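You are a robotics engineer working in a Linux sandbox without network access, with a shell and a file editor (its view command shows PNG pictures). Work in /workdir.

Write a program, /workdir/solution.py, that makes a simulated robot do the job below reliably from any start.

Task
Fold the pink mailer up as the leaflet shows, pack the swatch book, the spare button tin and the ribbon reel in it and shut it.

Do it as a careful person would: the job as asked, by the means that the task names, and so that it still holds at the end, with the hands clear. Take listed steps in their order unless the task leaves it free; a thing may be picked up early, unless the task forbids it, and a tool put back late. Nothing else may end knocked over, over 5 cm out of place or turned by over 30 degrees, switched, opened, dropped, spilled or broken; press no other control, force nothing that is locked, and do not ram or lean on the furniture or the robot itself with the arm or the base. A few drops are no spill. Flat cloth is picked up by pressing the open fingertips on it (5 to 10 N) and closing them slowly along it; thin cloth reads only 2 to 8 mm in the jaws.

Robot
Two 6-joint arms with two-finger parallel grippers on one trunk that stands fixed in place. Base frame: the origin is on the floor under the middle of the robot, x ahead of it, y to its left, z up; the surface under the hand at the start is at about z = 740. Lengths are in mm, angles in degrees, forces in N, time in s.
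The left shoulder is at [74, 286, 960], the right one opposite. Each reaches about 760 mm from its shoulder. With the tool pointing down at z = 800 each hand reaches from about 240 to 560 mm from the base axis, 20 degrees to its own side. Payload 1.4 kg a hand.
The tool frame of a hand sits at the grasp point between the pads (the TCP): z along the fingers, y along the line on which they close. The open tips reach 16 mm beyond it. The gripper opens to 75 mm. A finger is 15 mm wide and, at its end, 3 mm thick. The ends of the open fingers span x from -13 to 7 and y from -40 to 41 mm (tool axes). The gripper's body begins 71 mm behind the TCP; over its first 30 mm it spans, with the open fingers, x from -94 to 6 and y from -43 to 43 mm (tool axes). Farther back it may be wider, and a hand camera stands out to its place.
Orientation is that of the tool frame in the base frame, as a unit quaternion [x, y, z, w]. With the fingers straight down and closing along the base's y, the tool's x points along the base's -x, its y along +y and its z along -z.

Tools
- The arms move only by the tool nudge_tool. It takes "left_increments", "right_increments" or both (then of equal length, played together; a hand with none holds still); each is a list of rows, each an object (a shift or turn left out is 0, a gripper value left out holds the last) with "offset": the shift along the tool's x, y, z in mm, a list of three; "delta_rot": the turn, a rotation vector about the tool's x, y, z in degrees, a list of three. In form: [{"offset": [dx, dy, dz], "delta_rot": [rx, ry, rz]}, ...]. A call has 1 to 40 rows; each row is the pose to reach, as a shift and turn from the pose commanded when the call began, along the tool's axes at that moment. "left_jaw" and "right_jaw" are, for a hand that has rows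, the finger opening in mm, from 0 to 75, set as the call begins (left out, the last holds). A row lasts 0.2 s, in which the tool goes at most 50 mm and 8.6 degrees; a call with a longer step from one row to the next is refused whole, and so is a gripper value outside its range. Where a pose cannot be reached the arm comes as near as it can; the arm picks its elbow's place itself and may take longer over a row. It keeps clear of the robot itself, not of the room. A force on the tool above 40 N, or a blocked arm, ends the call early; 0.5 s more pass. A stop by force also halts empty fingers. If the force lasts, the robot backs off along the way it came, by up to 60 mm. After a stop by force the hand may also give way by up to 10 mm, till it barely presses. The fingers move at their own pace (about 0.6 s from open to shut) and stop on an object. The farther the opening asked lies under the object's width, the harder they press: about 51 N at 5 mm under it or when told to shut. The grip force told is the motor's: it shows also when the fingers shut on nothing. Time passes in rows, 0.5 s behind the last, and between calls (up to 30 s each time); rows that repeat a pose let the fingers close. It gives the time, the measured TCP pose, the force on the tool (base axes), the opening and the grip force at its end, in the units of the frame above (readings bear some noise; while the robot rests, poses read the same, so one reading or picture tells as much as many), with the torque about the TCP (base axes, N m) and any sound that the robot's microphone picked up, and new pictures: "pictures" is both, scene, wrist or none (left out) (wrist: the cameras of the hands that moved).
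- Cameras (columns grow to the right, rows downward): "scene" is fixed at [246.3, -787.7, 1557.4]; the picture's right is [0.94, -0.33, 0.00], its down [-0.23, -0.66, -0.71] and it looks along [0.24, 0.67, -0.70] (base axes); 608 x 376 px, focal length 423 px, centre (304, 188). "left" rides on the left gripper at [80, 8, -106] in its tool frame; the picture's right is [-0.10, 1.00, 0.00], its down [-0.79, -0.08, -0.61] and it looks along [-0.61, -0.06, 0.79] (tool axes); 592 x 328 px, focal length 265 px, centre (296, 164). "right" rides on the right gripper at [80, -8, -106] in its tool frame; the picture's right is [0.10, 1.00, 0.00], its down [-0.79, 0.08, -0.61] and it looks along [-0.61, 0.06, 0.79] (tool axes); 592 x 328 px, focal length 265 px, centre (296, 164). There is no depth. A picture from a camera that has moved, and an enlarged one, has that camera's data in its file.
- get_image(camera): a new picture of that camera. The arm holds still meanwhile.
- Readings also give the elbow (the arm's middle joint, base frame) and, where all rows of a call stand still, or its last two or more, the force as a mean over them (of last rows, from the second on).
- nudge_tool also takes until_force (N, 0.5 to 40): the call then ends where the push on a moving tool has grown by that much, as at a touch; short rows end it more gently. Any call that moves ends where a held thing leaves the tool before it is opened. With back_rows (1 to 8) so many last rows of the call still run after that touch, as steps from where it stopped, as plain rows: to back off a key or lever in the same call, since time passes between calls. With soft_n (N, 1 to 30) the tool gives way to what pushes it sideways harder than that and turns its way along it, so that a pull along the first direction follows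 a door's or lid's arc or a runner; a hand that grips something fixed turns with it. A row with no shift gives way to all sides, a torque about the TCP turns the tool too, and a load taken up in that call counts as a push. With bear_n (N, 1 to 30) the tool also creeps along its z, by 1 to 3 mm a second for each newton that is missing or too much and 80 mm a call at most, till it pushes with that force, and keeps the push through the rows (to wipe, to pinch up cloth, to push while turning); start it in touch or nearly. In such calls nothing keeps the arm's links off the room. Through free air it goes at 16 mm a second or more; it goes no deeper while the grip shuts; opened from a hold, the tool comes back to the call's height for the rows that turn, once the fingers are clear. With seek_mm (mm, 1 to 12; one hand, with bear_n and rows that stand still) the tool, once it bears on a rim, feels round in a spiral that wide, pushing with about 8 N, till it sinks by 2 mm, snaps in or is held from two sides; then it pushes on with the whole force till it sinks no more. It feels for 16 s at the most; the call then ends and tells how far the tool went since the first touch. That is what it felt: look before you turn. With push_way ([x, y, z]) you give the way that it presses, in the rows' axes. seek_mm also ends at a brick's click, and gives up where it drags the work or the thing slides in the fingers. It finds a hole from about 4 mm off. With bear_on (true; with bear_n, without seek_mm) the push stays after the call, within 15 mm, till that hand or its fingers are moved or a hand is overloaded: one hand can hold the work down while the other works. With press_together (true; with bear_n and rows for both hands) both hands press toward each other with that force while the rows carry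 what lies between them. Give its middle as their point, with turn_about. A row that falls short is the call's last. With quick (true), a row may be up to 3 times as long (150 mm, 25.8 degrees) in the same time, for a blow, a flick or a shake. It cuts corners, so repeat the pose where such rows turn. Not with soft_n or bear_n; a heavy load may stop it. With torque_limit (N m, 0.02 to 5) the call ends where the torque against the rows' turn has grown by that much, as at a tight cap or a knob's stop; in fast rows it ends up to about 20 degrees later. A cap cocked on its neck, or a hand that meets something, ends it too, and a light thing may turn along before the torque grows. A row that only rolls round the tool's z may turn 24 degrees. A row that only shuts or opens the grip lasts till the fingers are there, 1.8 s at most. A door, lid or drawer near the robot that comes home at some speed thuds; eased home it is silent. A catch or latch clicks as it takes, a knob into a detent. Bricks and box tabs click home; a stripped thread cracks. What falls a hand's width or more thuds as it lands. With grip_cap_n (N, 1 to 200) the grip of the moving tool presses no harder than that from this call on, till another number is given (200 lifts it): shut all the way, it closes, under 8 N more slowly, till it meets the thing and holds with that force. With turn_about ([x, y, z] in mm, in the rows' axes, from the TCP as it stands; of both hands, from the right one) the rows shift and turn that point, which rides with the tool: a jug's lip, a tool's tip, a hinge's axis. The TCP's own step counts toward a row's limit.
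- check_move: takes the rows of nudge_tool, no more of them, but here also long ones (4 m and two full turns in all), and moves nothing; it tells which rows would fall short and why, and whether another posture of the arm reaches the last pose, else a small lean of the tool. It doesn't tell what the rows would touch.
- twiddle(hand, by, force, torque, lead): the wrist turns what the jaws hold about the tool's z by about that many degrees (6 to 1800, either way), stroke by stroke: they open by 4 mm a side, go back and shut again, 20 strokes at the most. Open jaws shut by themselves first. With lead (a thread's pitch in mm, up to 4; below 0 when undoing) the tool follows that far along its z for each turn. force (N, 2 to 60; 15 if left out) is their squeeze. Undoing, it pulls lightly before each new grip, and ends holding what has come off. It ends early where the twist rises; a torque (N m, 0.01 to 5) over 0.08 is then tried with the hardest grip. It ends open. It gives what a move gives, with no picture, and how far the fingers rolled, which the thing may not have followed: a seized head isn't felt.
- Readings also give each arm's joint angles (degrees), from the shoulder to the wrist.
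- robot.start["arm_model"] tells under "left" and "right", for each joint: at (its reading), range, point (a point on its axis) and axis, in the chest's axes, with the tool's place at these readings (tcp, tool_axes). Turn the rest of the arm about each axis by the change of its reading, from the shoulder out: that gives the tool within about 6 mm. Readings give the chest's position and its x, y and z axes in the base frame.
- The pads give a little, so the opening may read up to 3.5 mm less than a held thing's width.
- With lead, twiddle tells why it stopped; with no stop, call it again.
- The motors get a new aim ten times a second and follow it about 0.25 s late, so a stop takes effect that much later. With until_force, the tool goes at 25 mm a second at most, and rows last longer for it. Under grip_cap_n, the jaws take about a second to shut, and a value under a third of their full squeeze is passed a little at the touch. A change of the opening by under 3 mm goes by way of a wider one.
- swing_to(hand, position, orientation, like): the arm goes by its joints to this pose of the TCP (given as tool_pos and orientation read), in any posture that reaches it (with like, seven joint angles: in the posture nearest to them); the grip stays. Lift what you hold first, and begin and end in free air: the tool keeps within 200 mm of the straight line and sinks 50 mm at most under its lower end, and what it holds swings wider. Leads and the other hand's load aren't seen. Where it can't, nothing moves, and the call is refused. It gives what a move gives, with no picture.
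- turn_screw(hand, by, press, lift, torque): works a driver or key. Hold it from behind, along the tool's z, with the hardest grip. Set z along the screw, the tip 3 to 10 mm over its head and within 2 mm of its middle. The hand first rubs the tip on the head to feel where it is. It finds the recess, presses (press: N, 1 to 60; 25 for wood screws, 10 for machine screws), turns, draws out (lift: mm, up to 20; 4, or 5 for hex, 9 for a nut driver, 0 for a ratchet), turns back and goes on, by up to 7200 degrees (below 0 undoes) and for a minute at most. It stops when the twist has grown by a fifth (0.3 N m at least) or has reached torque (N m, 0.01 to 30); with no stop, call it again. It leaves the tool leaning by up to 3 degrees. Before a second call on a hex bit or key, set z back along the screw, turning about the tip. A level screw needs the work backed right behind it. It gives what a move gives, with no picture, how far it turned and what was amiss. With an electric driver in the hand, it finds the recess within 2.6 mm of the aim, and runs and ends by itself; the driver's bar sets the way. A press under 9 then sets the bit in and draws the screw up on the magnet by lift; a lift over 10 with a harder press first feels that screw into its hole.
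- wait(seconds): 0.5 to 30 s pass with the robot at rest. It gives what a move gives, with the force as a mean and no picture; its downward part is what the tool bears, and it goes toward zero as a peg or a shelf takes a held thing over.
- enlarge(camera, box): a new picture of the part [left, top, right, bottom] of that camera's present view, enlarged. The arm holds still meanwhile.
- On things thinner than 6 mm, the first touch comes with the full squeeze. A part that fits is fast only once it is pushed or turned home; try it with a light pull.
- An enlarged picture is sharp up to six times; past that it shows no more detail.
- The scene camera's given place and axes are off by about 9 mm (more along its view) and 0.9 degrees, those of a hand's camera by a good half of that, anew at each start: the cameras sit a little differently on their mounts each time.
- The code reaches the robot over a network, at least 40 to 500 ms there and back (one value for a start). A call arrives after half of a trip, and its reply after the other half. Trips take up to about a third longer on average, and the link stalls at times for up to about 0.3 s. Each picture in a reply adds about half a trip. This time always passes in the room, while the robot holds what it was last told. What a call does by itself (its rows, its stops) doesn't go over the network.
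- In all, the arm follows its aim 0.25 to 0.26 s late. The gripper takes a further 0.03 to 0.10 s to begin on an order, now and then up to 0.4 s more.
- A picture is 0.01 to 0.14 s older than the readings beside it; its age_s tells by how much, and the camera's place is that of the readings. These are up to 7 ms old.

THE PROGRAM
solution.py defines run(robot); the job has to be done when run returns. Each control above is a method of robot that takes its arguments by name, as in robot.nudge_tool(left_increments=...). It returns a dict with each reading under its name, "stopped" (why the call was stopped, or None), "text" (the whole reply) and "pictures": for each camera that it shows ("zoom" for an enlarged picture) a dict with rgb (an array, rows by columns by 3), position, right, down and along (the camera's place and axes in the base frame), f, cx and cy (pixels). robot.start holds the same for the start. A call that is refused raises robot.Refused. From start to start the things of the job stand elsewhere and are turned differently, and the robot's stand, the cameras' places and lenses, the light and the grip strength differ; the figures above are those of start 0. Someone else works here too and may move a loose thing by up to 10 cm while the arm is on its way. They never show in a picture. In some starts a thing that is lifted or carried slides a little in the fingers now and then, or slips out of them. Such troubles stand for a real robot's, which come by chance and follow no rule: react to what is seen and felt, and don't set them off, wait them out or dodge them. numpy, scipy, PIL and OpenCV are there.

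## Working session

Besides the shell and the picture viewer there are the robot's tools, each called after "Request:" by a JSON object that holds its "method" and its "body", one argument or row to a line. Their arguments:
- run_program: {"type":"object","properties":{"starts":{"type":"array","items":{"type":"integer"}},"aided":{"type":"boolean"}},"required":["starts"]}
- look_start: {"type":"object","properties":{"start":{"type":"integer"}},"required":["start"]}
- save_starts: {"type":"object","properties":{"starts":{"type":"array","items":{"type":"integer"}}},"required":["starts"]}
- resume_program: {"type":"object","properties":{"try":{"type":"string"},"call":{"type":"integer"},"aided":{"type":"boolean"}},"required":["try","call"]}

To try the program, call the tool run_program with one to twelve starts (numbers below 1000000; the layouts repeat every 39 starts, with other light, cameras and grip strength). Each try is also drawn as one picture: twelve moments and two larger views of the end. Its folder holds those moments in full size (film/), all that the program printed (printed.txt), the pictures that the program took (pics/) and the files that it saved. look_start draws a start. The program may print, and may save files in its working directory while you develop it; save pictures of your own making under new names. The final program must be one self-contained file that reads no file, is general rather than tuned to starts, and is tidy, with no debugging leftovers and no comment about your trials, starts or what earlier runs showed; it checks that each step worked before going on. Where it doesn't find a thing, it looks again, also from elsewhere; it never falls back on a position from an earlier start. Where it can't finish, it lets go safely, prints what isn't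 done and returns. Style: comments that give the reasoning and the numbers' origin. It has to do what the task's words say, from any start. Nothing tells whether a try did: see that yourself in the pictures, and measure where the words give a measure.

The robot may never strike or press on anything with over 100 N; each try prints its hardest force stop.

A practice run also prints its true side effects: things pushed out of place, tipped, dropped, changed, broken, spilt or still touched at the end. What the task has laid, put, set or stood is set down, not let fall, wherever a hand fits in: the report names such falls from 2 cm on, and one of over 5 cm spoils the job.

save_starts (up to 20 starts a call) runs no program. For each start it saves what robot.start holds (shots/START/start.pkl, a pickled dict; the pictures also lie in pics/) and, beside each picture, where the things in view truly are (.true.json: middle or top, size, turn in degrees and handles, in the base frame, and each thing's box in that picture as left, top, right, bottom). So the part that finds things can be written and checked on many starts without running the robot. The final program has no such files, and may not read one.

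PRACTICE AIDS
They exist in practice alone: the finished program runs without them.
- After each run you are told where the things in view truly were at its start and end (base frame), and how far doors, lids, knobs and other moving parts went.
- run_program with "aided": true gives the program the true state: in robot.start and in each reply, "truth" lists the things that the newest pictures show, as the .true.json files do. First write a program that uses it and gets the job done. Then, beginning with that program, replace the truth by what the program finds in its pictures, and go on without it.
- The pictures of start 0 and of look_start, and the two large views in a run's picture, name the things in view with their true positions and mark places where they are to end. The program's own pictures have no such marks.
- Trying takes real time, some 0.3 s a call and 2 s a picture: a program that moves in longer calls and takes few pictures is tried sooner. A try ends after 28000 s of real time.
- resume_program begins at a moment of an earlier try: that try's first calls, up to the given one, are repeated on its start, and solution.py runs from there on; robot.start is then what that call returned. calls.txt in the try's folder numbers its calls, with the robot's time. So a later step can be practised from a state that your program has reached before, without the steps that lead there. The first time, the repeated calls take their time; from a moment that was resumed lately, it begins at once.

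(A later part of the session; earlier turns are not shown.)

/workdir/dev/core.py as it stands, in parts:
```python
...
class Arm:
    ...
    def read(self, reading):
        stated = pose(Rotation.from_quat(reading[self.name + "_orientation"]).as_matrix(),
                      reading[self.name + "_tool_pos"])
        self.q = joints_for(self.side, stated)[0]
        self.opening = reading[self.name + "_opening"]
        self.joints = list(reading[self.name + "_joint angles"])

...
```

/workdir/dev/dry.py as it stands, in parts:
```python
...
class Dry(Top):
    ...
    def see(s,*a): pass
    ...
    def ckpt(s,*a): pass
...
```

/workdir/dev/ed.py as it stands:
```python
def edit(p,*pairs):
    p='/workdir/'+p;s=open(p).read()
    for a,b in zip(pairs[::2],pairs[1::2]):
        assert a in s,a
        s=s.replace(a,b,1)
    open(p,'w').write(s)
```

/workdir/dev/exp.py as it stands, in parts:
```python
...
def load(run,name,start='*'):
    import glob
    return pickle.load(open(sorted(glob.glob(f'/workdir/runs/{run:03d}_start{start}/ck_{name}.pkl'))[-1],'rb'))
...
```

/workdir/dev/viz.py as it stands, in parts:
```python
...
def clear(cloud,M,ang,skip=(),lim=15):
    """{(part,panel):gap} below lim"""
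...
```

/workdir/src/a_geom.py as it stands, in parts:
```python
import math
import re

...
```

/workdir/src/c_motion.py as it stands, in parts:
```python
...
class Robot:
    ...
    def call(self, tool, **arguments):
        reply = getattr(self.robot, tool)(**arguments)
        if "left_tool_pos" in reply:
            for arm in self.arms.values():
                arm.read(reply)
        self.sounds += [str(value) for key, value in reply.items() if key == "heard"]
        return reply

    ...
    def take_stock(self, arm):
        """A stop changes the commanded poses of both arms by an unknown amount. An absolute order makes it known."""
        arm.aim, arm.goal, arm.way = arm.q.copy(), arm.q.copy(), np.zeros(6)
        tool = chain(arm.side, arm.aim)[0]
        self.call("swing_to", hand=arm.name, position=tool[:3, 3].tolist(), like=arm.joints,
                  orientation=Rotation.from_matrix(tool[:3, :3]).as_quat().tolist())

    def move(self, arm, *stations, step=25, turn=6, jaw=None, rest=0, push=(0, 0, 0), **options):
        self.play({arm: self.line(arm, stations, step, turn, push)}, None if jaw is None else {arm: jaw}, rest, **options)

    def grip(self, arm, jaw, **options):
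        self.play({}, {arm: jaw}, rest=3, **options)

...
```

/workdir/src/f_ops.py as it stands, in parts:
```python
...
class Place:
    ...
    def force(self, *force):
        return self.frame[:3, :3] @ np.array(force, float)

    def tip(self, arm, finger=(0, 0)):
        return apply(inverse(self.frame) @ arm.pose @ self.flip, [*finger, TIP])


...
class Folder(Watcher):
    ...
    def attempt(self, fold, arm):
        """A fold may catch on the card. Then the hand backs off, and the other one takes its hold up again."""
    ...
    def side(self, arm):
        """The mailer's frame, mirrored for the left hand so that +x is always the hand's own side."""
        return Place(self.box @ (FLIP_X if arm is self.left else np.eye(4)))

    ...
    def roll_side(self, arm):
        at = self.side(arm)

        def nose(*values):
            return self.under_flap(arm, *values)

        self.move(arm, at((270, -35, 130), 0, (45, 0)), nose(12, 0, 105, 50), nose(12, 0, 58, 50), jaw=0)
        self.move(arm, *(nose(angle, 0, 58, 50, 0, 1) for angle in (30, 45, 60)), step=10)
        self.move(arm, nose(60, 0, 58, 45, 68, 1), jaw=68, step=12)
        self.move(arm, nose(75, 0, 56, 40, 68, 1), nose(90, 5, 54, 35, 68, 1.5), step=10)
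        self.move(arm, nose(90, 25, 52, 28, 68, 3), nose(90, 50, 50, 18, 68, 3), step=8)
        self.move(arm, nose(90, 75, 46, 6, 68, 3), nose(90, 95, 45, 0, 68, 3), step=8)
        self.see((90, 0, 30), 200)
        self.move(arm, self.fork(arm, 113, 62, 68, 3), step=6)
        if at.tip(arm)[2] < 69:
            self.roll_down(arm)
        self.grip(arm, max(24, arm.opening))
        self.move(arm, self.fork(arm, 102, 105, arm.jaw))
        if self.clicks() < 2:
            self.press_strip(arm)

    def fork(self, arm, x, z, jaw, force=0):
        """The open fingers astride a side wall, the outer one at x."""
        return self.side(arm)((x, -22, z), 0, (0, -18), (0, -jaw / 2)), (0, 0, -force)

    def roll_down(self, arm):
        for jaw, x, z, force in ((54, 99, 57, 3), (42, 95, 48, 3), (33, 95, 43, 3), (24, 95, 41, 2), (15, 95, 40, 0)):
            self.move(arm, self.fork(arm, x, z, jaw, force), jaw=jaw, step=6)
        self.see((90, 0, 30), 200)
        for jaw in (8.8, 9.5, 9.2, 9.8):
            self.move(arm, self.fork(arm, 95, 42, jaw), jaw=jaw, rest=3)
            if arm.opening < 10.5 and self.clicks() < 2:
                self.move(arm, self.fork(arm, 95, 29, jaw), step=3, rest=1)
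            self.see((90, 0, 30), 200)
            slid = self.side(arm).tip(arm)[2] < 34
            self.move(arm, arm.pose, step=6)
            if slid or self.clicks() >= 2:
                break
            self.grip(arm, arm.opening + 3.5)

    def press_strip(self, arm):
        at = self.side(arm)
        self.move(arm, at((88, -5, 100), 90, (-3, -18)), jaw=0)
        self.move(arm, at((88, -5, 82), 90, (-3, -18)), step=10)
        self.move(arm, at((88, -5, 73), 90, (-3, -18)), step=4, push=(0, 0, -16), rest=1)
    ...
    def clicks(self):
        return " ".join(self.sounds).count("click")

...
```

```bash
cd /workdir; tail -n +60 runs/070_start16/log.txt | cut -c1-220; python3 - <<'E'
import pickle
L=pickle.load(open('runs/070_start16/log.pkl','rb'))
k=max(L)
for i in (k-1,k): print(i,L[i]['text'][:1500])
E
```

```text
   SEE 281: box 386 -1 741 -90.0 0 lid=0
   LOOK left [379.   -3.4 -90.3] prior off [-4.3  1.4] 0.3 {'outer L': 16}
[282] l -126,131,106 off -1,-2,-5 F 0.1,0.1,-0.2 o0 
[283] l -126,49,134 off -1,-0,-1 F -0.1,-0.6,-0.0 o0 
   SEE 284: box 386 -1 743 -90.0 1 front=92 Lwing=6 Ltop=1 back=92 Linner=1 lid=2
[285] l -173,92,131 off 2,-2,1 F -0.2,0.7,0.4 o0 
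[286] l -220,-61,231 off -1,-0,2 F 0.6,0.5,-1.5 o75 
   SEE 289: box 386 -1 742 -90.0 0 front=90 back=84 lid=1
   LOOK left [378.5  -3.4 -90.2] prior off [0.  0.5] -0.1 {'back': 84}
[290] l -223,-22,23 off 1,-1,-1 F -0.8,-0.2,0.3 o0 
[291] l -162,-22,112 off -0,-1,0 F 1.2,0.0,-0.5 o0 
[292] l -181,-19,91 off 5,-1,3 F -0.9,-0.2,0.9 o68 
[293] l -117,-19,110 off 3,-0,3 F 0.9,0.3,-0.8 o68 
[294] l -85,-21,97 off 6,-0,1 F -0.0,-0.3,-0.6 o68 
[295] l -82,-22,71 off 3,-0,-0 F -0.8,0.3,-2.8 o68 
   SEE 296: box 386 -1 741 -90.0 0 LfrontE=91 Lwing=2 Louter=86 Ltop=86 back=83 Linner=15
[297] l -77,-23,64 off 2,-1,2 F -0.2,0.6,-4.2 o68 
[298] l -71,-23,58 off 1,-0,1 F -0.2,0.2,-3.3 o54 
[299] l -74,-22,48 off 0,0,0 F 0.1,-0.2,-2.9 o42 
[300] l -79,-22,44 off 0,-0,1 F 0.5,-0.0,-3.5 o32 
[301] l -83,-22,41 off -0,-0,0 F 0.2,0.0,-2.2 o24 
[302] l -86,-22,42 off 2,0,2 F -0.1,0.3,-1.0 o17 
   SEE 303: box 386 -1 742 -90.0 0 Lwing=1 Louter=90 Ltop=82 back=84 Linner=84
[304] l -87,-22,43 off 3,-0,1 F -0.5,0.4,-0.5 o12 
   SEE 305: box 386 -1 741 -90.0 0 LfrontE=92 Ltop=70 back=83 Linner=104
[306] l -88,-23,43 off -0,-1,-0 F -0.1,0.0,-0.1 o11 
[307] l -87,-22,43 off 0,-0,-0 F -0.2,-0.0,0.1 o14 
[308] l -87,-22,43 off 3,-0,1 F -0.5,0.4,-0.5 o12 
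   SEE 309: box 386 -1 741 -90.0 0 LfrontE=90 LbackE=90 Ltop=71 Linner=103
[310] l -87,-23,43 off -0,-0,-0 F -0.0,0.0,-0.1 o12 
[311] l -86,-22,43 off 0,1,0 F -0.1,-0.0,-0.1 o15 
[312] l -87,-22,43 off 3,0,1 F -0.4,0.3,-0.6 o11 
   SEE 313: box 386 -1 741 -90.0 0 Ltop=70 Linner=105
[314] l -88,-22,43 off -1,-0,-0 F 0.1,0.0,-0.2 o11 
[315] l -87,-22,44 off 0,-0,1 F 0.2,0.3,-0.8 o14 
[316] l -87,-22,45 off 3,0,3 F -0.3,0.8,-1.8 o13 
   SEE 317: box 386 -1 741 -90.0 0 LfrontE=91 LbackE=91 Ltop=73 Linner=99
[318] l -87,-22,45 off -0,-0,-0 F -0.0,-0.1,-0.0 o13 
[319] l -87,-22,45 off -0,-1,0 F -0.0,0.2,-0.6 o16 
[320] l -86,-22,46 off 1,-0,1 F -0.1,0.4,-0.9 o24 
[321] l -90,-22,106 off -0,-0,1 F 0.2,0.2,-0.7 o24 
[322] l -89,-6,99 off -1,-1,-1 F -0.0,-0.1,-0.4 o0 
[323] l -90,-5,91 off -2,0,9 F -0.0,1.3,-3.6 o0 
[325] l -91,-9,78 off -13,-42,-53 F 0.4,-0.3,-0.3 o0 
324 time_s: 666.6
left_tool_pos: [371.5, 89.2, 829.6]
left_orientation: [0.708, 0.694, 0.109, 0.072]
left_wrist_force: [-0.8, 2.2, 15.8]
left_wrist_torque: [-0.4, 0.04, -0.07]
left_opening: 0.0
left_grasp_force: 37.2
left_joint angles: [44.4, 29.1, 0.0, 105.6, 36.7, 102.3, -47.6]
left_elbow: [166.0, 196.2, 1191.0]
left hand out of reach, approached as far as the arm can: row 15 (row 15: the arm would meet the other arm; short by 5.0 mm and 1.0 degrees)
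right_tool_pos: [319.3, -50.9, 808.2]
right_orientation: [-0.662, 0.685, 0.216, 0.213]
right_wrist_force: [-0.7, -0.5, 13.1]
right_wrist_torque: [0.23, -0.01, -0.08]
right_opening: 2.5
right_grasp_force: 53.8
right_joint angles: [36.1, 19.3, 0.0, 127.3, 10.4, 62.4, -46.3]
right_elbow: [147.1, -237.0, 1208.9]
left joints allow a turn about the tool's z of: [0.0, -170.0]
chest position: [-0.5, 0.1, 960.0]
chest axes: [[1.0, 0.0, 0.0003], [0.0, 1.0, 0.0], [-0.0003, 0.0, 1.0]]
325 time_s: 667.6
left_tool_pos: [373.8, 91.1, 831.9]
left_orientation: [0.706, 0.695, 0.114, 0.073]
left_wrist_force: [-1.5, -0.6, 3.2]
left_wrist_torque: [-0.08, 0.0, -0.04]
left_opening: 0.0
left_grasp_force: 37.0
left_joint angles: [44.2, 28.9, 0.0, 105.5, 36.7, 102.9, -47.7]
left_elbow: [166.0, 197.0, 1190.9]
right_tool_pos: [319.3, -50.9, 808.3]
right_orientation: [-0.662, 0.685, 0.216, 0.213]
right_wrist_force: [-0.6, -1.3, 16.7]
right_wrist_torque: [-0.06, -0.01, -0.04]
right_opening: 2.5
right_grasp_force: 54.5
right_joint angles: [36.1, 19.3, 0.0, 127.3, 10.4, 62.4, -46.3]
right_elbow: [147.1, -237.0, 1208.9]
chest position: [-0.4, 0.1, 960.0]
chest axes: [[1.0, 0.0, 0.0003], [0.0, 1.0, 0.0], [-0.0003, 0.0, 1.0]]
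```

```bash
cd /workdir && diff <(sed -n '/def roll_side/,/def clicks/p' bak/src_0400/f_ops.py) /dev/null | cut -c1-170; for s in 13 16 18 2 22 25 3 7 9 11; do echo == $s; grep -n -i "click" runs/067_start$s/log.txt | head; tail -2 runs/067_start$s/printed.txt | cut -c1-200; done
```

```text
1,43d0
<     def roll_side(self, arm):
<         at = self.side(arm)
< 
<         def nose(*values):
<             return self.under_flap(arm, *values)
< 
<         self.move(arm, at((270, -35, 130), 0, (45, 0)), nose(12, 0, 105, 50), nose(12, 0, 58, 50), jaw=0)
<         self.move(arm, *(nose(angle, 0, 58, 50, 0, 1) for angle in (30, 45, 60)), step=10)
<         self.move(arm, nose(60, 0, 58, 45, 52, 1), jaw=52, step=12)
<         self.move(arm, nose(75, 0, 56, 40, 52, 1), nose(90, 5, 54, 35, 52, 1.5), step=10)
<         self.see((90, 0, 30), 200)
<         self.move(arm, nose(90, 25, 52, 28, 52, 3), nose(90, 50, 50, 18, 52, 3), step=8)
<         self.see((90, 0, 30), 200)
<         self.move(arm, nose(90, 75, 46, 6, 52, 3), nose(90, 95, 45, 0, 52, 3), step=8)
<         self.see((90, 0, 30), 200)
<         self.roll_down(arm)
< 
<     def roll_down(self, arm):
<         at = self.side(arm)
< 
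<         def fork(x, z, jaw, force=0):
<             return at((x, -22, z), 0, (0, -18), (0, -jaw / 2)), (0, 0, -force)
< 
<         self.move(arm, fork(97, 62, 52, 3), fork(95, 54, 52, 3), step=6)
<         for jaw, z, force in ((42, 48, 3), (33, 43, 3), (24, 40, 3), (15, 38, 3)):
<             self.move(arm, fork(95, z, jaw, force), jaw=jaw, step=6)
<         self.see((90, 0, 30), 200)
<         self.sounds.clear()
<         for jaw in (8.8, 8.3, 9.4, 8.0):
<             self.move(arm, fork(95, 40, jaw), jaw=jaw, rest=2)
<             for z, force in ((34, 3), (26, 6), (20, 9)):
<                 self.move(arm, fork(95, z, jaw, force), step=4)
<                 if self.clicks() >= 2:
<                     break
<             self.see((90, 0, 30), 200)
<             self.move(arm, shifted(arm.pose, 2 * EZ), step=6)
<             self.grip(arm, 24 if self.clicks() >= 2 else 13)
<             if self.clicks() >= 2:
<                 break
<             self.move(arm, fork(97, 42, 13), step=8)
<         self.move(arm, fork(102, 105, 24))
< 
<     def clicks(self):
== 13
297:[343] l -95,-28,19 off -5,-5,-7 F -0.2,-0.6,-1.7 o10  click, click
346:[394] r 91,-24,28 off -0,-1,2 F -0.2,0.7,-7.7 o10  click, click
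reached shut
== 16
TROUBLE a move ended early: stopped in row 23 (right hand): the arm was blocked; the commanded pose is now the measured one
reached A
== 18
TROUBLE a move ended early: stopped in row 30 (right hand): the force on the tool passed its limit at 40 N (the readings are from after the stop); the commanded pose is now the measured one
reached start
== 2
TROUBLE a move ended early: stopped in row 24 (right hand): the arm was blocked; the commanded pose is now the measured one
reached A
== 22
TROUBLE a move ended early: stopped in row 4 (left hand): the arm was blocked; the commanded pose is now the measured one
reached None
== 25
TROUBLE a move ended early: stopped in row 3 (right hand): the force on the tool passed its limit at 40 N (the readings are from after the stop); the commanded pose is now the measured one
reached C
== 3
274:[312] l -91,-24,27 off 0,-1,1 F -0.2,0.3,-6.4 o10  click, click
TROUBLE a move ended early: stopped in row 3 (right hand): the force on the tool passed its limit at 41 N (the readings are from after the stop); the commanded pose is now the measured one
reached C
== 7
TROUBLE the ribbon reel was not found
reached None
== 9
TROUBLE a move ended early: stopped in row 23 (right hand): the arm was blocked (hand on something outside); the commanded pose is now the measured one
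reached A
== 11
TROUBLE the mailer does not lie flat where the hands can see it
reached start
```

```bash
cd /workdir && sed -n '270,302p;322,350p' runs/067_start13/log.txt | cut -c1-150; echo ---3; sed -n '256,278p' runs/067_start3/log.txt | cut -c1-150;  tail -22 runs/067_start3/log.txt | cut -c1-150; echo --- 25; tail -28 runs/067_start25/log.txt | cut -c1-150
```

```text
   SEE 307: box 378 -3 741 -90.0 0 Louter=90 Ltop=41 Linner=14
[308] l -74,-22,71 off 3,-0,0 F -0.9,0.0,-2.5 o52 
   SEE 309: box 378 -3 741 -90.0 0 Louter=87 Ltop=85 Linner=17 LbackE=93
[310] l -69,-22,54 off -0,-0,-0 F -0.3,0.0,-2.5 o52 
[311] l -74,-23,47 off 0,-0,-1 F 0.2,-0.3,-2.4 o42 
[312] l -79,-23,42 off -0,-1,-1 F -0.0,-0.2,-2.0 o32 
[313] l -84,-23,38 off -1,-1,-2 F 0.2,-0.0,-2.2 o23 
[314] l -86,-23,38 off 2,-1,-0 F -0.3,0.2,-3.0 o18 
   SEE 315: box 378 -3 741 -90.0 0 LfrontE=90 Louter=90 Ltop=82 Linner=85 LbackE=92 Lwing=1
[316] l -90,-23,39 off 1,-1,-1 F -0.1,0.2,0.2 o9 
[317] l -90,-23,39 off 1,-1,5 F 0.3,0.8,-6.0 o9 
[324] l -95,-31,20 off -4,-9,-6 F -0.2,0.1,-2.8 o10 
[325] l -96,-30,14 off -4,-7,-5 F -0.1,-0.0,-6.0 o10 
   SEE 326: box 380 2 741 -89.0 0 Router=1 front=89 Ltop=79 Linner=101 LbackE=90
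[327] l -95,-30,15 off 0,-0,-1 F -0.3,-0.2,1.0 o10 
[328] l -95,-30,15 off 0,-0,-1 F -0.3,-0.2,0.9 o14 
[329] l -93,-26,38 off -2,-4,-4 F 0.1,-0.1,1.9 o14 
[330] l -94,-26,38 off -3,-4,-2 F 0.5,0.3,0.5 o9 
[331] l -94,-26,37 off -3,-4,3 F 1.0,1.1,-6.4 o9 
[332] l -95,-26,37 off -3,-3,11 F 1.6,2.2,-14.3 o9 
[333] l -95,-26,36 off -3,-2,17 F 2.0,3.1,-21.1 o9 
   SEE 334: box 380 2 741 -89.0 0 RfrontE=90 Linner=102
[335] l -95,-25,37 off 0,0,-1 F -0.1,-0.3,0.7 o9 
[336] l -95,-25,37 off -0,0,-1 F -0.1,-0.3,0.6 o13 
[337] l -93,-25,39 off -3,-3,-3 F 0.1,-0.1,1.2 o13 
[341] l -95,-26,39 off -5,-4,-1 F 0.6,0.4,-0.3 o10 
[342] l -95,-25,33 off -5,-3,-1 F 0.4,0.1,-2.6 o10 
[343] l -95,-28,19 off -5,-5,-7 F -0.2,-0.6,-1.7 o10  click, click
   SEE 344: box 381 3 741 -89.0 0 Ltop=81 Linner=100
[345] l -95,-28,18 off -0,-0,-3 F -0.3,-0.5,2.0 o10 
[346] l -95,-28,18 off -0,-0,-3 F -0.3,-0.5,2.1 o24 
[347] l -90,-21,104 off -0,1,-1 F 0.1,-0.0,0.4 o24 
[348] l -289,-57,219 off 1,0,0 F -0.1,0.1,-0.7 o24 
[369] r 170,-24,106 off -1,-2,1 F -0.5,-0.1,0.6 o0 
   SEE 370: box 378 5 742 -88.0 0 Router=47 Rtop=8 Rinner=8 front=91
[371] r 267,-23,42 off -0,-1,-1 F -0.5,0.4,-0.3 o0 
[372] r 271,-35,128 off 1,-0,-2 F 0.3,-0.2,0.5 o0 
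[373] r 290,-65,218 off 1,-2,-1 F -0.3,0.1,1.0 o0 
   SEE 376: box 378 5 742 -88.0 0
   LOOK right [375.9   5.6 -88.5] prior off [2.1 2.9] -0.6 {'outer R': 20}
[377] r 223,-24,22 off -0,-2,-2 F 0.8,-0.6,0.6 o0 
[378] r 162,-23,111 off -0,-1,-0 F -0.2,0.0,1.1 o0 
[379] r 177,-19,95 off -3,-1,2 F -0.7,0.0,-0.6 o52 
[380] r 111,-19,114 off -3,0,2 F -0.8,0.1,-0.9 o52 
   SEE 381: box 378 4 742 -88.0 0 Router=90 Rtop=5 Rinner=4
[382] r 78,-21,99 off -4,-0,1 F -0.6,0.0,-1.8 o52 
   SEE 383: box 378 4 742 -88.0 0 Rtop=41 Rinner=13
[384] r 76,-22,72 off -1,-0,1 F 0.4,0.4,-3.3 o52 
   SEE 385: box 378 4 742 -88.0 0 Router=86 Rtop=86 Rinner=15 RbackE=93
[386] r 70,-22,55 off 1,-0,1 F 0.2,-0.1,-3.0 o52 
[387] r 74,-23,46 off 0,-1,-2 F 0.2,-0.6,-1.4 o42 
[388] r 79,-24,40 off 1,-2,-3 F 0.4,-0.6,-0.8 o32 
[389] r 83,-25,36 off 0,-3,-4 F 0.6,-0.6,-0.4 o24 
[390] r 86,-25,37 off -2,-3,-1 F 0.4,0.4,-2.5 o17 
   SEE 391: box 378 4 742 -88.0 0 Router=90 Rtop=80 Rinner=87 RbackE=92 back=84
[392] r 91,-23,38 off 0,-1,-2 F 0.1,0.2,0.8 o9 
[393] r 90,-24,37 off -0,-2,3 F -0.2,0.9,-5.2 o9 
[394] r 91,-24,28 off -0,-1,2 F -0.2,0.7,-7.7 o10  click, click
   SEE 395: box 378 5 741 -88.0 0 Rtop=81 Rinner=99 front=90 RbackE=90
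[396] r 91,-23,29 off -0,1,-1 F 0.1,-0.4,0.9 o10 
[397] r 90,-23,29 off -0,1,-1 F 0.1,-0.4,0.8 o24 
[398] r 91,-23,103 off 1,-1,-2 F -0.2,0.0,0.5 o24 
---3
   LOOK left [378.5   0.  -90.1] prior off [0. 0.] 0.0 {'back': 83}
[292] l -224,-24,23 off -1,-3,-1 F 0.9,0.5,-0.7 o0 
[293] l -161,-24,111 off 1,-2,-1 F 0.1,0.1,0.7 o0 
[294] l -177,-21,95 off 4,-2,2 F -0.0,-0.1,0.2 o52 
[295] l -112,-21,112 off 2,-2,1 F 0.8,0.1,-0.7 o52 
   SEE 296: box 380 -1 742 -90.0 0 Louter=89 Ltop=5 Linner=4 Lwing=2 back=82
[297] l -79,-23,99 off 4,-2,1 F 0.8,0.2,-2.0 o52 
   SEE 298: box 380 -1 741 -90.0 0 Louter=90 Ltop=40 Linner=14
[299] l -75,-24,73 off 1,-2,1 F -0.8,0.3,-3.2 o52 
   SEE 300: box 380 -1 741 -90.0 0 LbackE=93 Louter=86 Ltop=84 Linner=16 back=83
[301] l -73,-24,54 off -3,-2,0 F -0.0,-0.2,-2.6 o52 
[302] l -74,-25,46 off -0,-3,-2 F -0.3,-0.4,-1.5 o42 
[303] l -82,-26,40 off -4,-4,-3 F -0.1,-0.3,-0.7 o24 
[304] l -83,-26,37 off 1,-4,-3 F -0.6,-0.2,-0.9 o24 
[305] l -85,-26,37 off 2,-4,-1 F -0.7,0.6,-2.3 o17 
   SEE 306: box 380 -1 742 -90.0 0 LbackE=90 Louter=90 Ltop=80 Linner=88 Lwing=1
[310] l -91,-24,38 off -1,-2,-2 F -0.4,-0.1,1.0 o9 
[311] l -91,-24,37 off -0,-2,3 F 0.1,0.9,-5.3 o10 
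[312] l -91,-24,27 off 0,-1,1 F -0.2,0.3,-6.4 o10  click, click
   SEE 313: box 381 0 741 -90.0 0 Ltop=81 Linner=99 LfrontE=90
[314] l -92,-24,27 off -1,0,-1 F -0.1,-0.3,0.6 o9 
[315] l -92,-24,28 off -1,0,-1 F -0.1,-0.3,0.5 o24 
[316] l -92,-23,102 off -2,-1,-3 F 0.1,-0.5,1.0 o24 
   LOOK right [374.7   2.7 -90.4] prior off [1.5 3.6] 0.3 {'outer R': 16}
[346] r 220,-23,22 off -3,-2,-2 F 2.5,-0.6,1.8 o0 
[347] r 162,-24,111 off 0,-2,-0 F -1.8,0.5,-1.1 o0 
[348] r 176,-19,97 off -4,-0,3 F -0.9,0.6,-1.2 o52 
[349] r 110,-20,114 off -4,-0,2 F -0.8,0.2,-1.2 o52 
   SEE 350: box 377 2 742 -90.0 0 Router=89 Rtop=5 Rinner=5
[351] r 77,-22,99 off -5,-1,1 F -0.4,0.2,-2.1 o52 
   SEE 352: box 377 2 742 -90.0 0 Router=90 Rtop=41 Rinner=14
[353] r 76,-23,75 off -1,-1,4 F 0.4,0.6,-4.9 o52 
   SEE 354: box 377 2 742 -90.0 0 Router=84 Rtop=87 Rinner=12
[355] r 72,-23,74 off 3,-1,20 F -1.7,2.8,-14.7 o52 
[356] r 72,-23,74 off -2,-1,26 F -2.0,4.0,-18.7 o42 
[357] r 76,-23,74 off -2,-1,31 F -2.3,4.8,-21.8 o34 
[358] r 81,-22,74 off -2,-0,34 F -2.5,5.5,-24.0 o24 
[359] r 84,-22,74 off -4,0,36 F -2.6,6.0,-25.4 o17 
   SEE 360: box 377 2 741 -90.0 0 RfrontE=93 Router=90 Rtop=88 Rinner=11 RbackE=96
[361] r 86,-20,74 off -5,2,34 F -2.3,5.5,-21.1 o12 
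[362] r 86,-21,72 off -4,1,38 F -2.6,6.3,-26.6 o12 
[363] r 87,-22,70 off -4,1,44 F -3.3,7.5,-33.8 o11 
[366] r 86,-20,77 off -0,0,1 F -0.0,0.1,-0.4 o11 
TROUBLE a move ended early: stopped in row 3 (right hand): the force on the tool passed its limit at 41 N (the readings are from after the stop); the 
   SEE 367: box 377 2 742 -90.0 0 RfrontE=91 Rtop=85 Rinner=8 RbackE=92
--- 25
   SEE 328: box 374 3 741 -90.0 0 Ltop=43 Linner=13
[329] l -74,-23,70 off 2,-1,-1 F -0.9,0.1,-2.0 o52 
   SEE 330: box 374 3 741 -90.0 0 Louter=87 LbackE=91 Ltop=87 Linner=15
[331] l -72,-24,51 off -3,-2,-3 F -0.2,-0.3,-1.2 o52 
[332] l -75,-24,45 off -0,-2,-3 F 0.1,-0.4,-1.8 o45 
[333] l -79,-25,41 off -1,-3,-2 F -0.2,-0.2,-1.5 o33 
[334] l -83,-25,39 off -0,-3,-1 F 0.2,0.2,-2.9 o23 
[335] l -86,-25,39 off 2,-3,1 F -0.4,0.8,-3.7 o18 
   SEE 336: box 374 3 741 -90.0 0 back=84 Lwing=1 Louter=90 LbackE=90 Ltop=83 Linner=83
[337] l -86,-24,39 off 5,-2,-1 F -0.7,0.9,0.2 o16 
[338] l -86,-25,39 off 4,-3,5 F -0.3,1.8,-6.4 o14 
[339] l -87,-25,38 off 4,-3,12 F 0.4,3.1,-14.5 o13 
[340] l -88,-25,38 off 4,-1,18 F 1.0,3.9,-21.2 o13 
   SEE 341: box 374 3 741 -90.0 0 Ltop=71 Linner=102
[342] l -87,-25,40 off 0,1,0 F -0.1,-0.1,0.3 o11 
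[343] l -86,-25,40 off 1,0,0 F -0.3,-0.0,0.3 o14 
[344] l -88,-24,40 off 3,-2,-2 F -0.9,-0.1,1.7 o14 
[345] l -90,-24,40 off 1,-2,-0 F -0.4,0.2,0.3 o9 
[346] l -90,-24,39 off 1,-2,5 F 0.1,1.3,-6.6 o9 
[347] l -90,-25,39 off 2,-2,13 F 0.9,3.0,-15.3 o9 
[348] l -90,-25,38 off 2,-1,19 F 1.4,4.0,-22.2 o9 
   SEE 349: box 374 3 741 -90.0 0 back=83 Ltop=70 Linner=110
[350] l -90,-23,40 off 0,1,0 F -0.1,-0.2,0.2 o9 
[351] l -90,-25,40 off 0,0,0 F -0.1,-0.0,-0.3 o13 
[352] l -89,-22,42 off 1,-0,0 F 0.0,0.2,-0.7 o13 
[355] l -90,-20,42 off -0,0,-0 F 0.0,0.1,0.1 o10 
TROUBLE a move ended early: stopped in row 3 (right hand): the force on the tool passed its limit at 40 N (the readings are from after the stop); the 
   SEE 356: box 375 3 742 -90.0 0 Ltop=77 Linner=103
```

```bash
cd /workdir && cp -r src bak/src_0445 && python3 - <<'E'
import sys,re; sys.path.insert(0,'dev')
from ed import edit
s=open('src/f_ops.py').read()
a=s.index("        self.move(arm, self.fork(arm, 113, 62, 68, 3), step=6)")
b=s.index("    def clicks(self):")
s=s[:a]+'''        self.move(arm, self.fork(arm, 113, 62, 68, 3), step=6)
        if at.tip(arm)[2] < 69:
            self.roll_down(arm)
        self.grip(arm, max(24, arm.opening))
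        self.move(arm, self.fork(arm, 102, 105, arm.jaw))

    def fork(self, arm, x, z, jaw, down=0, outward=0):
        """The open fingers astride a side wall, the outer one at x."""
        at = self.side(arm)
        return at((x, -22, z), 0, (0, -18), (0, -jaw / 2)), at.force(outward, 0, -down)

    def roll_down(self, arm):
        self.move(arm, self.fork(arm, 99, 56, 68, 3), step=6)
        for jaw, z in ((56, 43), (46, 31), (37, 24)):
            self.move(arm, self.fork(arm, 95, z, jaw, 2), jaw=jaw, step=6)
        for z, outward in ((19, 3), (16, 4.5), (22, 3), (16, 6)):
            self.move(arm, self.fork(arm, 95, z, 28, 1), jaw=28, step=6)
            self.see((90, 0, 30), 200)
            for jaw in (18, 9):
                self.move(arm, self.fork(arm, 95, z, jaw), jaw=jaw, rest=2)
                self.see((90, 0, 30), 200)
            if self.clicks() < 2:
                self.move(arm, self.fork(arm, 95, z, 9, 0, outward), step=6)
                self.move(arm, self.fork(arm, 99, z, 13, 0, outward), self.fork(arm, 99, z - 6, 13, 2 * outward, outward),
                          jaw=13, step=3, rest=1)
                self.see((90, 0, 30), 200)
                self.move(arm, arm.pose, step=6)
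            if self.clicks() >= 2:
                return

'''+s[b:]
open('src/f_ops.py','w').write(s)
edit('src/f_ops.py','''        self.sounds.clear()
        for _ in range(4):
            self.attempt(self.roll_side, arm)''','''        self.sounds.clear()
        self.ckpt("drawn" + arm.end)
        for _ in range(2):
            self.attempt(self.roll_side, arm)''')
edit('src/c_motion.py','''        self.call("swing_to", hand=arm.name, position=tool[:3, 3].tolist(), like=arm.joints,
                  orientation=Rotation.from_matrix(tool[:3, :3]).as_quat().tolist())
''','''        with contextlib.suppress(self.robot.Refused):
            self.call("swing_to", hand=arm.name, position=tool[:3, 3].tolist(), like=arm.joints,
                      orientation=Rotation.from_matrix(tool[:3, :3]).as_quat().tolist())
''')
edit('src/a_geom.py','import math\n','import contextlib\nimport math\n')
E
python3 dev/build.py; cat dev/dry.py; cat dev/t2.py; python3 dev/t2.py 409 114 -8 700 | tail
```

```text
"""kinematic dry run: reach, stand, leaflet, table, hand-hand"""
from plan import *
import core,sys
Top=[c for c in vars(core).values() if isinstance(c,type) and issubclass(c,Robot)][-1]
class Dry(Top):
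    def __init__(s,box,ang=None):
        s.arms={}
        for n,sd in SIDES.items():
            T=hand_pose([330,400*sd,930],-35*sd);s.arms[n]=Arm(n,{n+'_orientation':Rotation.from_matrix(T[:3,:3]).as_quat(),n+'_tool_pos':T[:3,3],n+'_opening':0,n+'_joint angles':[0]*7})
        s.left,s.right=s.arms['left'],s.arms['right'];s.box=box;s.sounds=[];s.angles=dict(ang or {});s.k=0;s.ims=[];s.state=None;s.rows=0;s.card=False
    def line(s,arm,stations,step=25,turn=6,push=(0,0,0)):
        out=[];last=arm.target
        for st in stations:
            g=st[0] if isinstance(st,tuple) else st;far,an=distance(last,g);n=max(1,int(max(far/25,an/8))+1)
            for t in np.arange(1,n+1)/n: out.append((between(last,g,t),np.array(st[1] if isinstance(st,tuple) else push,float)))
            last=g
        s.bad=[(arm.room(T,F),apply(inverse(s.box),apply(T,[0,0,TIP])),arm.solve(T)[0]) for T,F in out]
        return [b[2] for b in s.bad]
    def swing(s,arm,goal,jaw=None,**o):
        if jaw is not None: arm.jaw=arm.opening=jaw
        q=arm.solve(goal)[0];n=int(abs(q-arm.goal).max()/5)+1;s.play({arm:[arm.goal+(q-arm.goal)*(k+1)/n for k in range(n)]},swing=True)
    def play(s,rows,jaws=None,rest=0,swing=False,**o):
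        s.k+=1;fr=sys._getframe();
        while fr.f_code.co_name in('play','move','swing','grip','rise','park','hold','press_on','look_at','look'): fr=fr.f_back
        for a,j in (jaws or {}).items(): a.jaw=a.opening=j
        for a,path in rows.items():
            b=s.left if a is s.right else s.right;ot=cKDTree(np.concatenate(list(arm_cloud(b.side,b.q,b.jaw).values())));w={}
            for q in path:
                T=chain(a.side,q)[0];cl=arm_cloud(a.side,q,a.jaw);P=np.concatenate(list(cl.values()));tip=apply(inverse(s.box),apply(T,[0,0,TIP])).round()
                c={'room':(a.room(T) if swing else 99,8),'other':(ot.query(P[::3],distance_upper_bound=50)[0].min(),20),'leaflet':(room_gap(cl)[1],15),'wall':(a.wall-(P[:,1]*a.side).max(),25),'table':(min(v[:,2].min() for k,v in cl.items() if k[:3] not in('tip','fin'))-TABLE,10)}
                if swing or s.card:
                    for k,v in clear(cl,s.box,s.angles,() if swing or getattr(s,'free',0) else ('',),15).items():
                        if not swing and k[1] not in getattr(s,'only',PANELS): continue
                        if swing or k[0][:3]!='fin' or v<1: c['/'.join(k)]=(v,12 if k[0][:3]!='fin' or swing else 1)
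                for k,(v,lim) in c.items():
                    if v<lim and v<w.get(k,(99,))[0]: w[k]=(round(v),tip)
            if not swing and hasattr(s,'bad'):
                m=min(s.bad,key=lambda t:t[0])
                if m[0]<8: w['room']=(round(m[0]),m[1].round(),m[2].round())
                del s.bad
            if w: print(f'{fr.f_code.co_name}:{fr.f_lineno} {a.name[0]}',*[f'{k} {v[0]}@{v[1]}'+(f' q{v[2]}' if len(v)>2 else '') for k,v in sorted(w.items(),key=lambda t:t[1][0])[:4]])
            a.goal=a.aim=a.q=path[-1]
    def press_on(s,*a,**k): return True
    def see(s,*a): pass
    def look(s,arm,*h,far=220):
        NOM={'back':48 if s.angles.get('back',0)<40 else 83,'front':52 if s.angles.get('front',0)<50 else 88,'tuck':50,'lid':92}
        for k in h: s.angles[k]=NOM.get(k,(25 if s.angles[k]<50 else 90) if k[:3]=='out' else s.angles[k] if k[:3] in('top','inn') else 91)
        c=s.card;s.card=True;s.free=True
        try: s.look_at(arm,h,far)
        except StopIteration: pass
        s.card=c;s.free=False
    def picture(s,arm): raise StopIteration
    def pinch(s,arm): arm.jaw=arm.opening=2.5;return True
    def clicks(s): return 2
    def ckpt(s,*a): pass
    def snap(s,view=(200,35)): s.ims.append(draw([(a.side,a.q,a.jaw) for a in s.arms.values()],s.box,s.angles,view,size=(310,250),scale=.5,label=str(len(s.ims))))
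from dry import *
import sys
D=Dry(box_pose(*map(float,sys.argv[1:4])));D.left.wall=float(sys.argv[4]);D.right.wall=555
D.first=np.minimum(FIRST_PLACE, [np.inf, D.left.wall - 512, np.inf])
for a in D.arms.values():
    g=D.survey(a);D.picture=lambda a:None;list(g);del D.picture;D.watch(a)
D.fold_back();D.fold_front();D.bring_round()
if len(sys.argv)>5:
    D.fold_sides()
    D.press_strip(D.left);D.park(D.left);D.press_strip(D.right);D.park(D.right)
    D.things=make_things();D.table=np.full(GRID.shape[:2],99.)
    for t,p in zip(D.things,[(320,D.left.wall-78,135),(310,-440,0),(312,-360,0)]):
        t.place=lying(*p);t.arm=D.left if p[1]>0 else D.right
    def take(t,l):
        g,m=D.best_grasp(t,t.place,l);print(t.name,m);D.swing(t.arm,shifted(t.place@g,70*EZ));D.move(t.arm,shifted(t.place@g,24*EZ),jaw=t.width)
    D.take=take;D.holds=lambda t:True;D.card=True
    D.pack_all()
    for t in D.things[:2]:
        a=t.arm;D.move(a,D.side(a)((190,-40,120),0,(0,-16)))
        try: D.lies_inside(t)
        except StopIteration: pass
        D.move(a,D.side(a)((190,-40,135),0,(0,-16)));D.park(a)
    D.card=False
    D.fold_flaps();D.shut()
```

```bash
cd /workdir && sed -i '/press_strip/d' dev/t2.py && python3 dev/t2.py 409 114 -8 700 1 | cut -c1-200 | tail -30
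```

```text
swatch book 3.571448734365288
take:14 l room 3@[-622.  -58.   74.] wall 4@[-622.  -58.   74.]
take:14 l room 3@[-622.  -58.   28.] q[-48.  41.  93.  44. 110.  87.] wall 4@[-622.  -58.   51.]
pack:1676 l wristlink/tuck 12@[-30.   3.   6.]
ribbon reel 19.700000000000003
spare button tin 22.900000000000002
slide:1237 r room 8@[ 48. -56.  51.] q[  23.   32.  106.   53.   59. -110.]
press:1060 r room 8@[ 48. -56.  50.] q[  23.   32.  106.   53.   59. -110.]
drop_handle:1361 r room 8@[ 48. -56.  50.] q[  23.   32.  106.   53.   59. -110.]
drop_handle:1364 r room 7@[130. -70. 130.] q[  10.   35.   82.   81.   60. -105.]
```

Request:
{"method": "resume_program", "body": {
  "try": "068_start16",
  "call": 216,
  "aided": true
}}

```text
start 16: the program ran to its end; ended at 1031 s after 319 calls; force stops 0; side effects: none; picture: runs/071_start16/film.png
truly, at the start (base frame, mm): pink mailer middle [399.0, 109.0, 741.0], turned -14.0 degrees; swatch book middle [300.0, 452.0, 748.0], turned 52.0 degrees; pink mailer inside top [400.0, 113.0, 743.0], turned -14.0 degrees; spare button tin middle [408.0, -145.0, 748.0], turned -2.0 degrees; ribbon reel middle [335.0, -71.0, 748.0], turned -163.0 degrees; pink mailer left front ear middle [264.0, 49.0, 741.0], turned to -0.0 degrees (shut 90.0, open 0.0); pink mailer front wall middle [376.0, 19.0, 741.0], turned to 0.0 degrees (shut 90.0, open 0.0); pink mailer left back ear middle [309.0, 226.0, 741.0], turned to 0.0 degrees (shut 90.0, open 0.0); pink mailer left lid wing middle [338.0, 314.0, 741.0], turned to 0.0 degrees (shut 90.0, open 0.0); pink mailer left outer wall middle [273.0, 141.0, 741.0], turned to -0.0 degrees (shut 90.0, open 0.0); pink mailer left wall top middle [234.0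, 151.0, 741.0], turned to 0.0 degrees (shut 90.0, open 0.0); pink mailer back wall middle [421.0, 200.0, 741.0], turned to -0.0 degrees (shut 90.0, open 0.0); pink mailer left inner wall middle [196.0, 161.0, 741.0], turned to 0.0 degrees (shut 90.0, open 0.0); pink mailer lid middle [444.0, 288.0, 741.0], turned to -0.0 degrees (shut 90.0, open 0.0); pink mailer right front ear middle [488.0, -8.0, 741.0], turned to -0.0 degrees (shut 90.0, open 0.0); pink mailer tuck flap middle [465.0, 373.0, 741.0], turned to -0.0 degrees (shut 90.0, open 0.0)
truly, at the end (base frame, mm): pink mailer middle [361.0, -39.0, 741.0], turned -50.0 degrees; ribbon reel middle [402.0, -45.0, 751.0], turned -94.0 degrees; pink mailer right front ear middle [393.0, -130.0, 779.0], turned to 89.6 degrees (shut 90.0, open 0.0); leaflet middle [617.0, -270.0, 873.0], turned -91.0 degrees; pink mailer right wall top middle [420.0, -108.0, 815.0], turned to 80.8 degrees (shut 90.0, open 0.0); pink mailer right lid wing middle [411.0, -102.0, 796.0], turned to 93.3 degrees (shut 90.0, open 0.0); pink mailer right outer wall middle [422.0, -110.0, 778.0], turned to 89.7 degrees (shut 90.0, open 0.0); pink mailer tuck flap middle [320.0, -74.0, 798.0], turned to 96.4 degrees (shut 90.0, open 0.0); pink mailer front wall middle [316.0, -78.0, 778.0], turned to 84.4 degrees (shut 90.0, open 0.0); pink mailer lid middle [362.0, -38.0, 823.0], turned to 80.5 degrees (shut 90.0, open 0.0); pink mailer left wall top middle [303.0, 30.0, 815.0], turned to 83.0 degrees (shut 90.0, open 0.0); pink mailer left outer wall middle [301.0, 33.0, 778.0], turned to 89.7 degrees (shut 90.0, open 0.0); pink mailer left lid wing middle [307.0, 21.0, 796.0], turned to 93.6 degrees (shut 90.0, open 0.0); pink mailer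 left inner wall middle [306.0, 27.0, 779.0], turned to 96.4 degrees (shut 90.0, open 0.0); pink mailer left front ear middle [277.0, 8.0, 779.0], turned to 89.5 degrees (shut 90.0, open 0.0); pink mailer back wall middle [404.0, -3.0, 778.0], turned to 91.0 degrees (shut 90.0, open 0.0)
truly, parts that move: pink mailer left front ear turns from 90 (shut) to 0 (open) degrees: -0 at the start, -11.1 to 171.9 on the way, 89.5 at the end; pink mailer front wall turns from 90 (shut) to 0 (open) degrees: 0 at the start, 0 to 91.6 on the way, 84.4 at the end; pink mailer left back ear turns from 90 (shut) to 0 (open) degrees: 0 at the start, -11.3 to 172 on the way, 89.5 at the end; pink mailer left lid wing turns from 90 (shut) to 0 (open) degrees: 0 at the start, 0 to 172 on the way, 93.6 at the end; pink mailer left outer wall turns from 90 (shut) to 0 (open) degrees: -0 at the start, -0 to 90.4 on the way, 89.7 at the end; pink mailer left wall top turns from 90 (shut) to 0 (open) degrees: 0 at the start, -0.1 to 95.8 on the way, 83 at the end; pink mailer back wall turns from 90 (shut) to 0 (open) degrees: -0 at the start, -0 to 92.4 on the way, 91 at the end; pink mailer left inner wall turns from 90 (shut) to 0 (open) degrees: 0 at the start, 0 to 104 on the way, 96.4 at the end
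TROUBLE the lid does not stay shut
reached flaps
```

```bash
cd /workdir; awk '/CKPT drawn/{p=1} /LOOK/{p=0} p' runs/071_start16/log.txt | cut -c1-140; awk '/CKPT wings/{p=1} p' runs/071_start16/log.txt | cut -c1-140
```

```text
CKPT drawnL 289
[290] l -223,-21,23 off 1,0,-1 F -1.3,-1.1,0.8 o0 
[291] l -162,-22,111 off 0,-1,-0 F 0.4,-0.4,0.4 o0 
[292] l -181,-18,91 off 5,-1,3 F -0.4,-0.3,0.2 o68 
[293] l -117,-18,109 off 3,0,2 F 0.6,-0.1,-0.5 o68 
[294] l -85,-20,97 off 6,0,1 F 0.0,-0.4,-1.2 o68 
[295] l -82,-22,71 off 3,0,0 F -0.9,-0.0,-2.5 o68 
   SEE 296: box 386 -1 741 -90.0 0 LbackE=93 Lwing=2 Louter=86 Ltop=86 back=83 Linner=15
[297] l -78,-22,64 off 1,0,2 F -0.2,0.3,-3.8 o68 
[298] l -68,-22,56 off -3,-0,-0 F 0.2,-0.2,-2.7 o68 
[299] l -67,-22,43 off 0,-0,-0 F 0.0,-0.2,-1.5 o56 
[300] l -72,-22,32 off -0,-0,1 F 0.1,-0.3,-2.0 o46 
[301] l -76,-22,24 off 0,-0,-0 F -0.0,-0.3,-1.5 o37 
[302] l -81,-22,21 off -0,-0,2 F 0.3,0.2,-2.0 o27 
   SEE 303: box 386 -1 741 -90.0 0 LfrontE=91 LbackE=91 Lwing=1 Louter=90 Ltop=96 back=85 Linner=66
[304] l -84,-22,21 off 2,-0,2 F -0.0,0.6,-1.5 o19 
   SEE 305: box 386 -1 741 -90.0 0 Ltop=78 back=84 Linner=92
[306] l -90,-22,21 off 1,0,2 F 0.1,0.0,-0.9 o9 
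   SEE 307: box 386 -1 741 -90.0 0 LfrontE=90 LbackE=90 Ltop=76 back=83 Linner=104
[308] l -91,-21,21 off -1,1,2 F -2.6,-0.1,-0.9 o9 
[309] l -94,-25,7 off -1,-2,-6 F -3.4,-0.7,-1.9 o14  click, click
   SEE 310: box 386 -1 741 -90.0 0 Ltop=83 Linner=98
[311] l -92,-24,8 off 3,1,1 F -0.4,0.3,-0.6 o13 
[312] l -92,-24,8 off 3,1,1 F -0.5,0.1,-0.5 o24 
[313] l -89,-22,103 off 1,-0,-2 F -0.5,-0.1,1.1 o24 
[314] l -219,-60,227 off 1,-1,-1 F -0.4,-0.2,0.3 o75 
   SEE 317: box 386 -1 741 -90.0 0 Linner=97
CKPT drawnR 342
[343] r 224,-23,24 off 1,-1,-0 F -1.1,0.7,-0.8 o0 
[344] r 162,-23,110 off 0,-2,-1 F -0.8,0.1,0.3 o0 
[345] r 183,-18,91 off -3,-0,3 F -1.0,0.4,-0.5 o68 
[346] r 118,-18,108 off -2,0,1 F -1.1,0.1,-0.6 o68 
[347] r 87,-20,97 off -3,-0,1 F -1.1,0.1,-2.4 o68 
[348] r 83,-22,72 off -1,-0,1 F 0.6,-0.0,-3.2 o68 
   SEE 349: box 383 0 742 -90.0 0 RbackE=93 Router=86 Rtop=86 Rinner=14
[350] r 80,-22,64 off 1,-0,2 F -0.0,0.6,-4.1 o68 
[351] r 68,-22,55 off 3,-0,-1 F -0.1,-0.0,-2.6 o68 
[352] r 68,-24,41 off 1,-2,-2 F 0.1,-0.1,-0.8 o56 
[353] r 72,-23,30 off -0,-1,-1 F 0.2,-0.3,-1.0 o46 
[354] r 76,-23,24 off -1,-1,0 F 0.1,0.0,-1.9 o37 
[355] r 80,-23,20 off -1,-1,1 F 0.0,0.1,-1.3 o28 
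   SEE 356: box 383 0 742 -90.0 0 RbackE=90 Router=90 Rtop=94 Rinner=68
[360] r 88,-23,19 off 2,-1,0 F -0.3,0.3,-0.4 o18 
   SEE 361: box 383 0 742 -90.0 0 Rtop=69 Rinner=109
[362] r 90,-22,19 off -1,0,-0 F -0.1,-0.1,-0.1 o9 
   SEE 363: box 383 0 742 -90.0 0 Rtop=71
[364] r 90,-22,19 off -0,0,-0 F 2.8,-0.2,0.3 o9 
[365] r 94,-26,9 off 0,-3,-3 F 3.4,-0.5,-3.3 o14  click, click
   SEE 366: box 383 0 742 -90.0 0 Rtop=81 Rinner=100
[367] r 91,-24,11 off -2,2,2 F 0.3,0.3,-1.1 o13 
[368] r 91,-24,11 off -3,2,2 F 0.2,0.3,-1.1 o24 
[369] r 90,-23,102 off 0,-1,-3 F 0.5,-0.1,1.5 o24 
[370] r 220,-55,228 off -1,-0,-1 F 0.3,-0.3,0.4 o75 
   SEE 373: box 383 0 742 -90.0 0 back=85 Rinner=99
CKPT wings 487
[488] l -59,85,258 off -1,-1,-1 F -0.0,0.1,0.2 o45 
[489] l -25,82,211 off 0,1,-0 F -0.3,-0.0,0.3 o45 
[490] l -25,81,211 off 0,1,-0 F -0.4,0.0,0.5 o2 
[491] l -26,49,182 off -1,1,1 F 0.0,1.4,-0.5 o2 
   SEE 492: box 362 -38 742 -50.0 0 Lwing=94 lid=2 tuck=94
[493] l -26,56,203 off -1,-1,-1 F 0.3,0.2,-0.6 o2 
[494] l -25,56,203 off -0,-1,-1 F 0.1,0.1,-0.2 o30 
[495] l -169,29,247 off 1,-1,2 F 0.2,0.1,-0.7 o30 
[496] l -191,114,228 off 0,0,-1 F 0.3,-0.1,-0.4 o74 
   SEE 499: box 362 -39 742 -50.0 0
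   LOOK left [354.3 -41.  -50.2] prior off [-0.5  0.2] -0.1 {'tuck': 40}
[500] r 51,-54,49 off -0,-3,-1 F -0.2,0.4,-0.5 o2 
[501] r 51,-52,49 off 0,-0,-1 F -0.3,0.3,-0.8 o45 
[502] r 130,-70,131 off -0,0,1 F -0.3,-0.1,-0.7 o45 
[503] l -191,115,228 off -0,1,-1 F -0.1,0.0,0.1 o74 
   SEE 506: box 362 -39 741 -50.0 0 tuck=48
   LOOK left [354.3 -41.  -50.2] prior off [0. 0.] 0.0 {}
CKPT flaps 506
[507] r 100,-12,109 off -0,-2,-1 F 0.3,-0.2,0.5 o0 
[508] r 91,-5,82 off 0,0,0 F 0.1,-0.1,-0.2 o0 
[509] r 92,-8,74 off 2,-1,0 F 0.0,0.4,-10.9 o0 
[510] l -34,75,250 off -1,-2,1 F 0.3,0.0,0.1 o44 
[511] l -25,76,233 off 1,3,2 F 0.4,-0.4,-1.0 o44 
[512] l -11,31,157 off -11,-0,-2 F 1.4,0.5,-4.1 o44 
   SEE 513: box 362 -39 741 -50.0 0 back=86 lid=12 tuck=116
[514] l -10,-3,140 off -10,-2,-4 F 1.4,-0.3,-3.5 o44 
   SEE 515: box 361 -39 741 -50.0 0 back=91 lid=26 tuck=118
[516] l -9,-25,107 off -9,2,-4 F 1.5,1.2,-2.1 o44 
   SEE 517: box 361 -39 741 -50.0 0 lid=53 tuck=119
[518] l -8,-28,91 off -8,4,-4 F 2.0,1.0,-1.6 o44 
   SEE 519: box 361 -39 741 -50.0 0 lid=64
[520] l -7,-42,87 off -7,3,-2 F 1.0,-1.2,-3.0 o44 
   SEE 521: box 361 -39 741 -50.0 0 front=86 lid=73 tuck=101
[522] l -7,-44,80 off -6,7,15 F 3.4,0.1,-14.7 o43 
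   SEE 523: box 361 -39 741 -50.0 0 front=84 lid=81 tuck=96
[524] l -21,-60,125 off -1,5,-2 F -0.1,-0.9,0.1 o44 
[525] r 91,-8,80 off 1,-1,-2 F 0.2,-0.1,0.4 o0 
[526] r 90,-8,130 off 0,-1,-4 F 0.5,-0.3,1.2 o0 
[527] r 257,-248,189 off -3,1,0 F 0.3,-0.1,-0.8 o0 
[528] l -192,115,227 off -1,0,-2 F -0.1,-0.3,-0.1 o75 
   SEE 531: box 361 -39 741 -50.0 0 lid=80
   LOOK left [353.6 -41.1 -50.1] prior off [0.4 0.6] -0.1 {'lid': 80}
[532] l -352,263,189 off 1,-2,0 F -0.1,0.0,-0.5 o75 
TROUBLE the lid does not stay shut
   SEE 533: box 361 -39 741 -50.0 0
```

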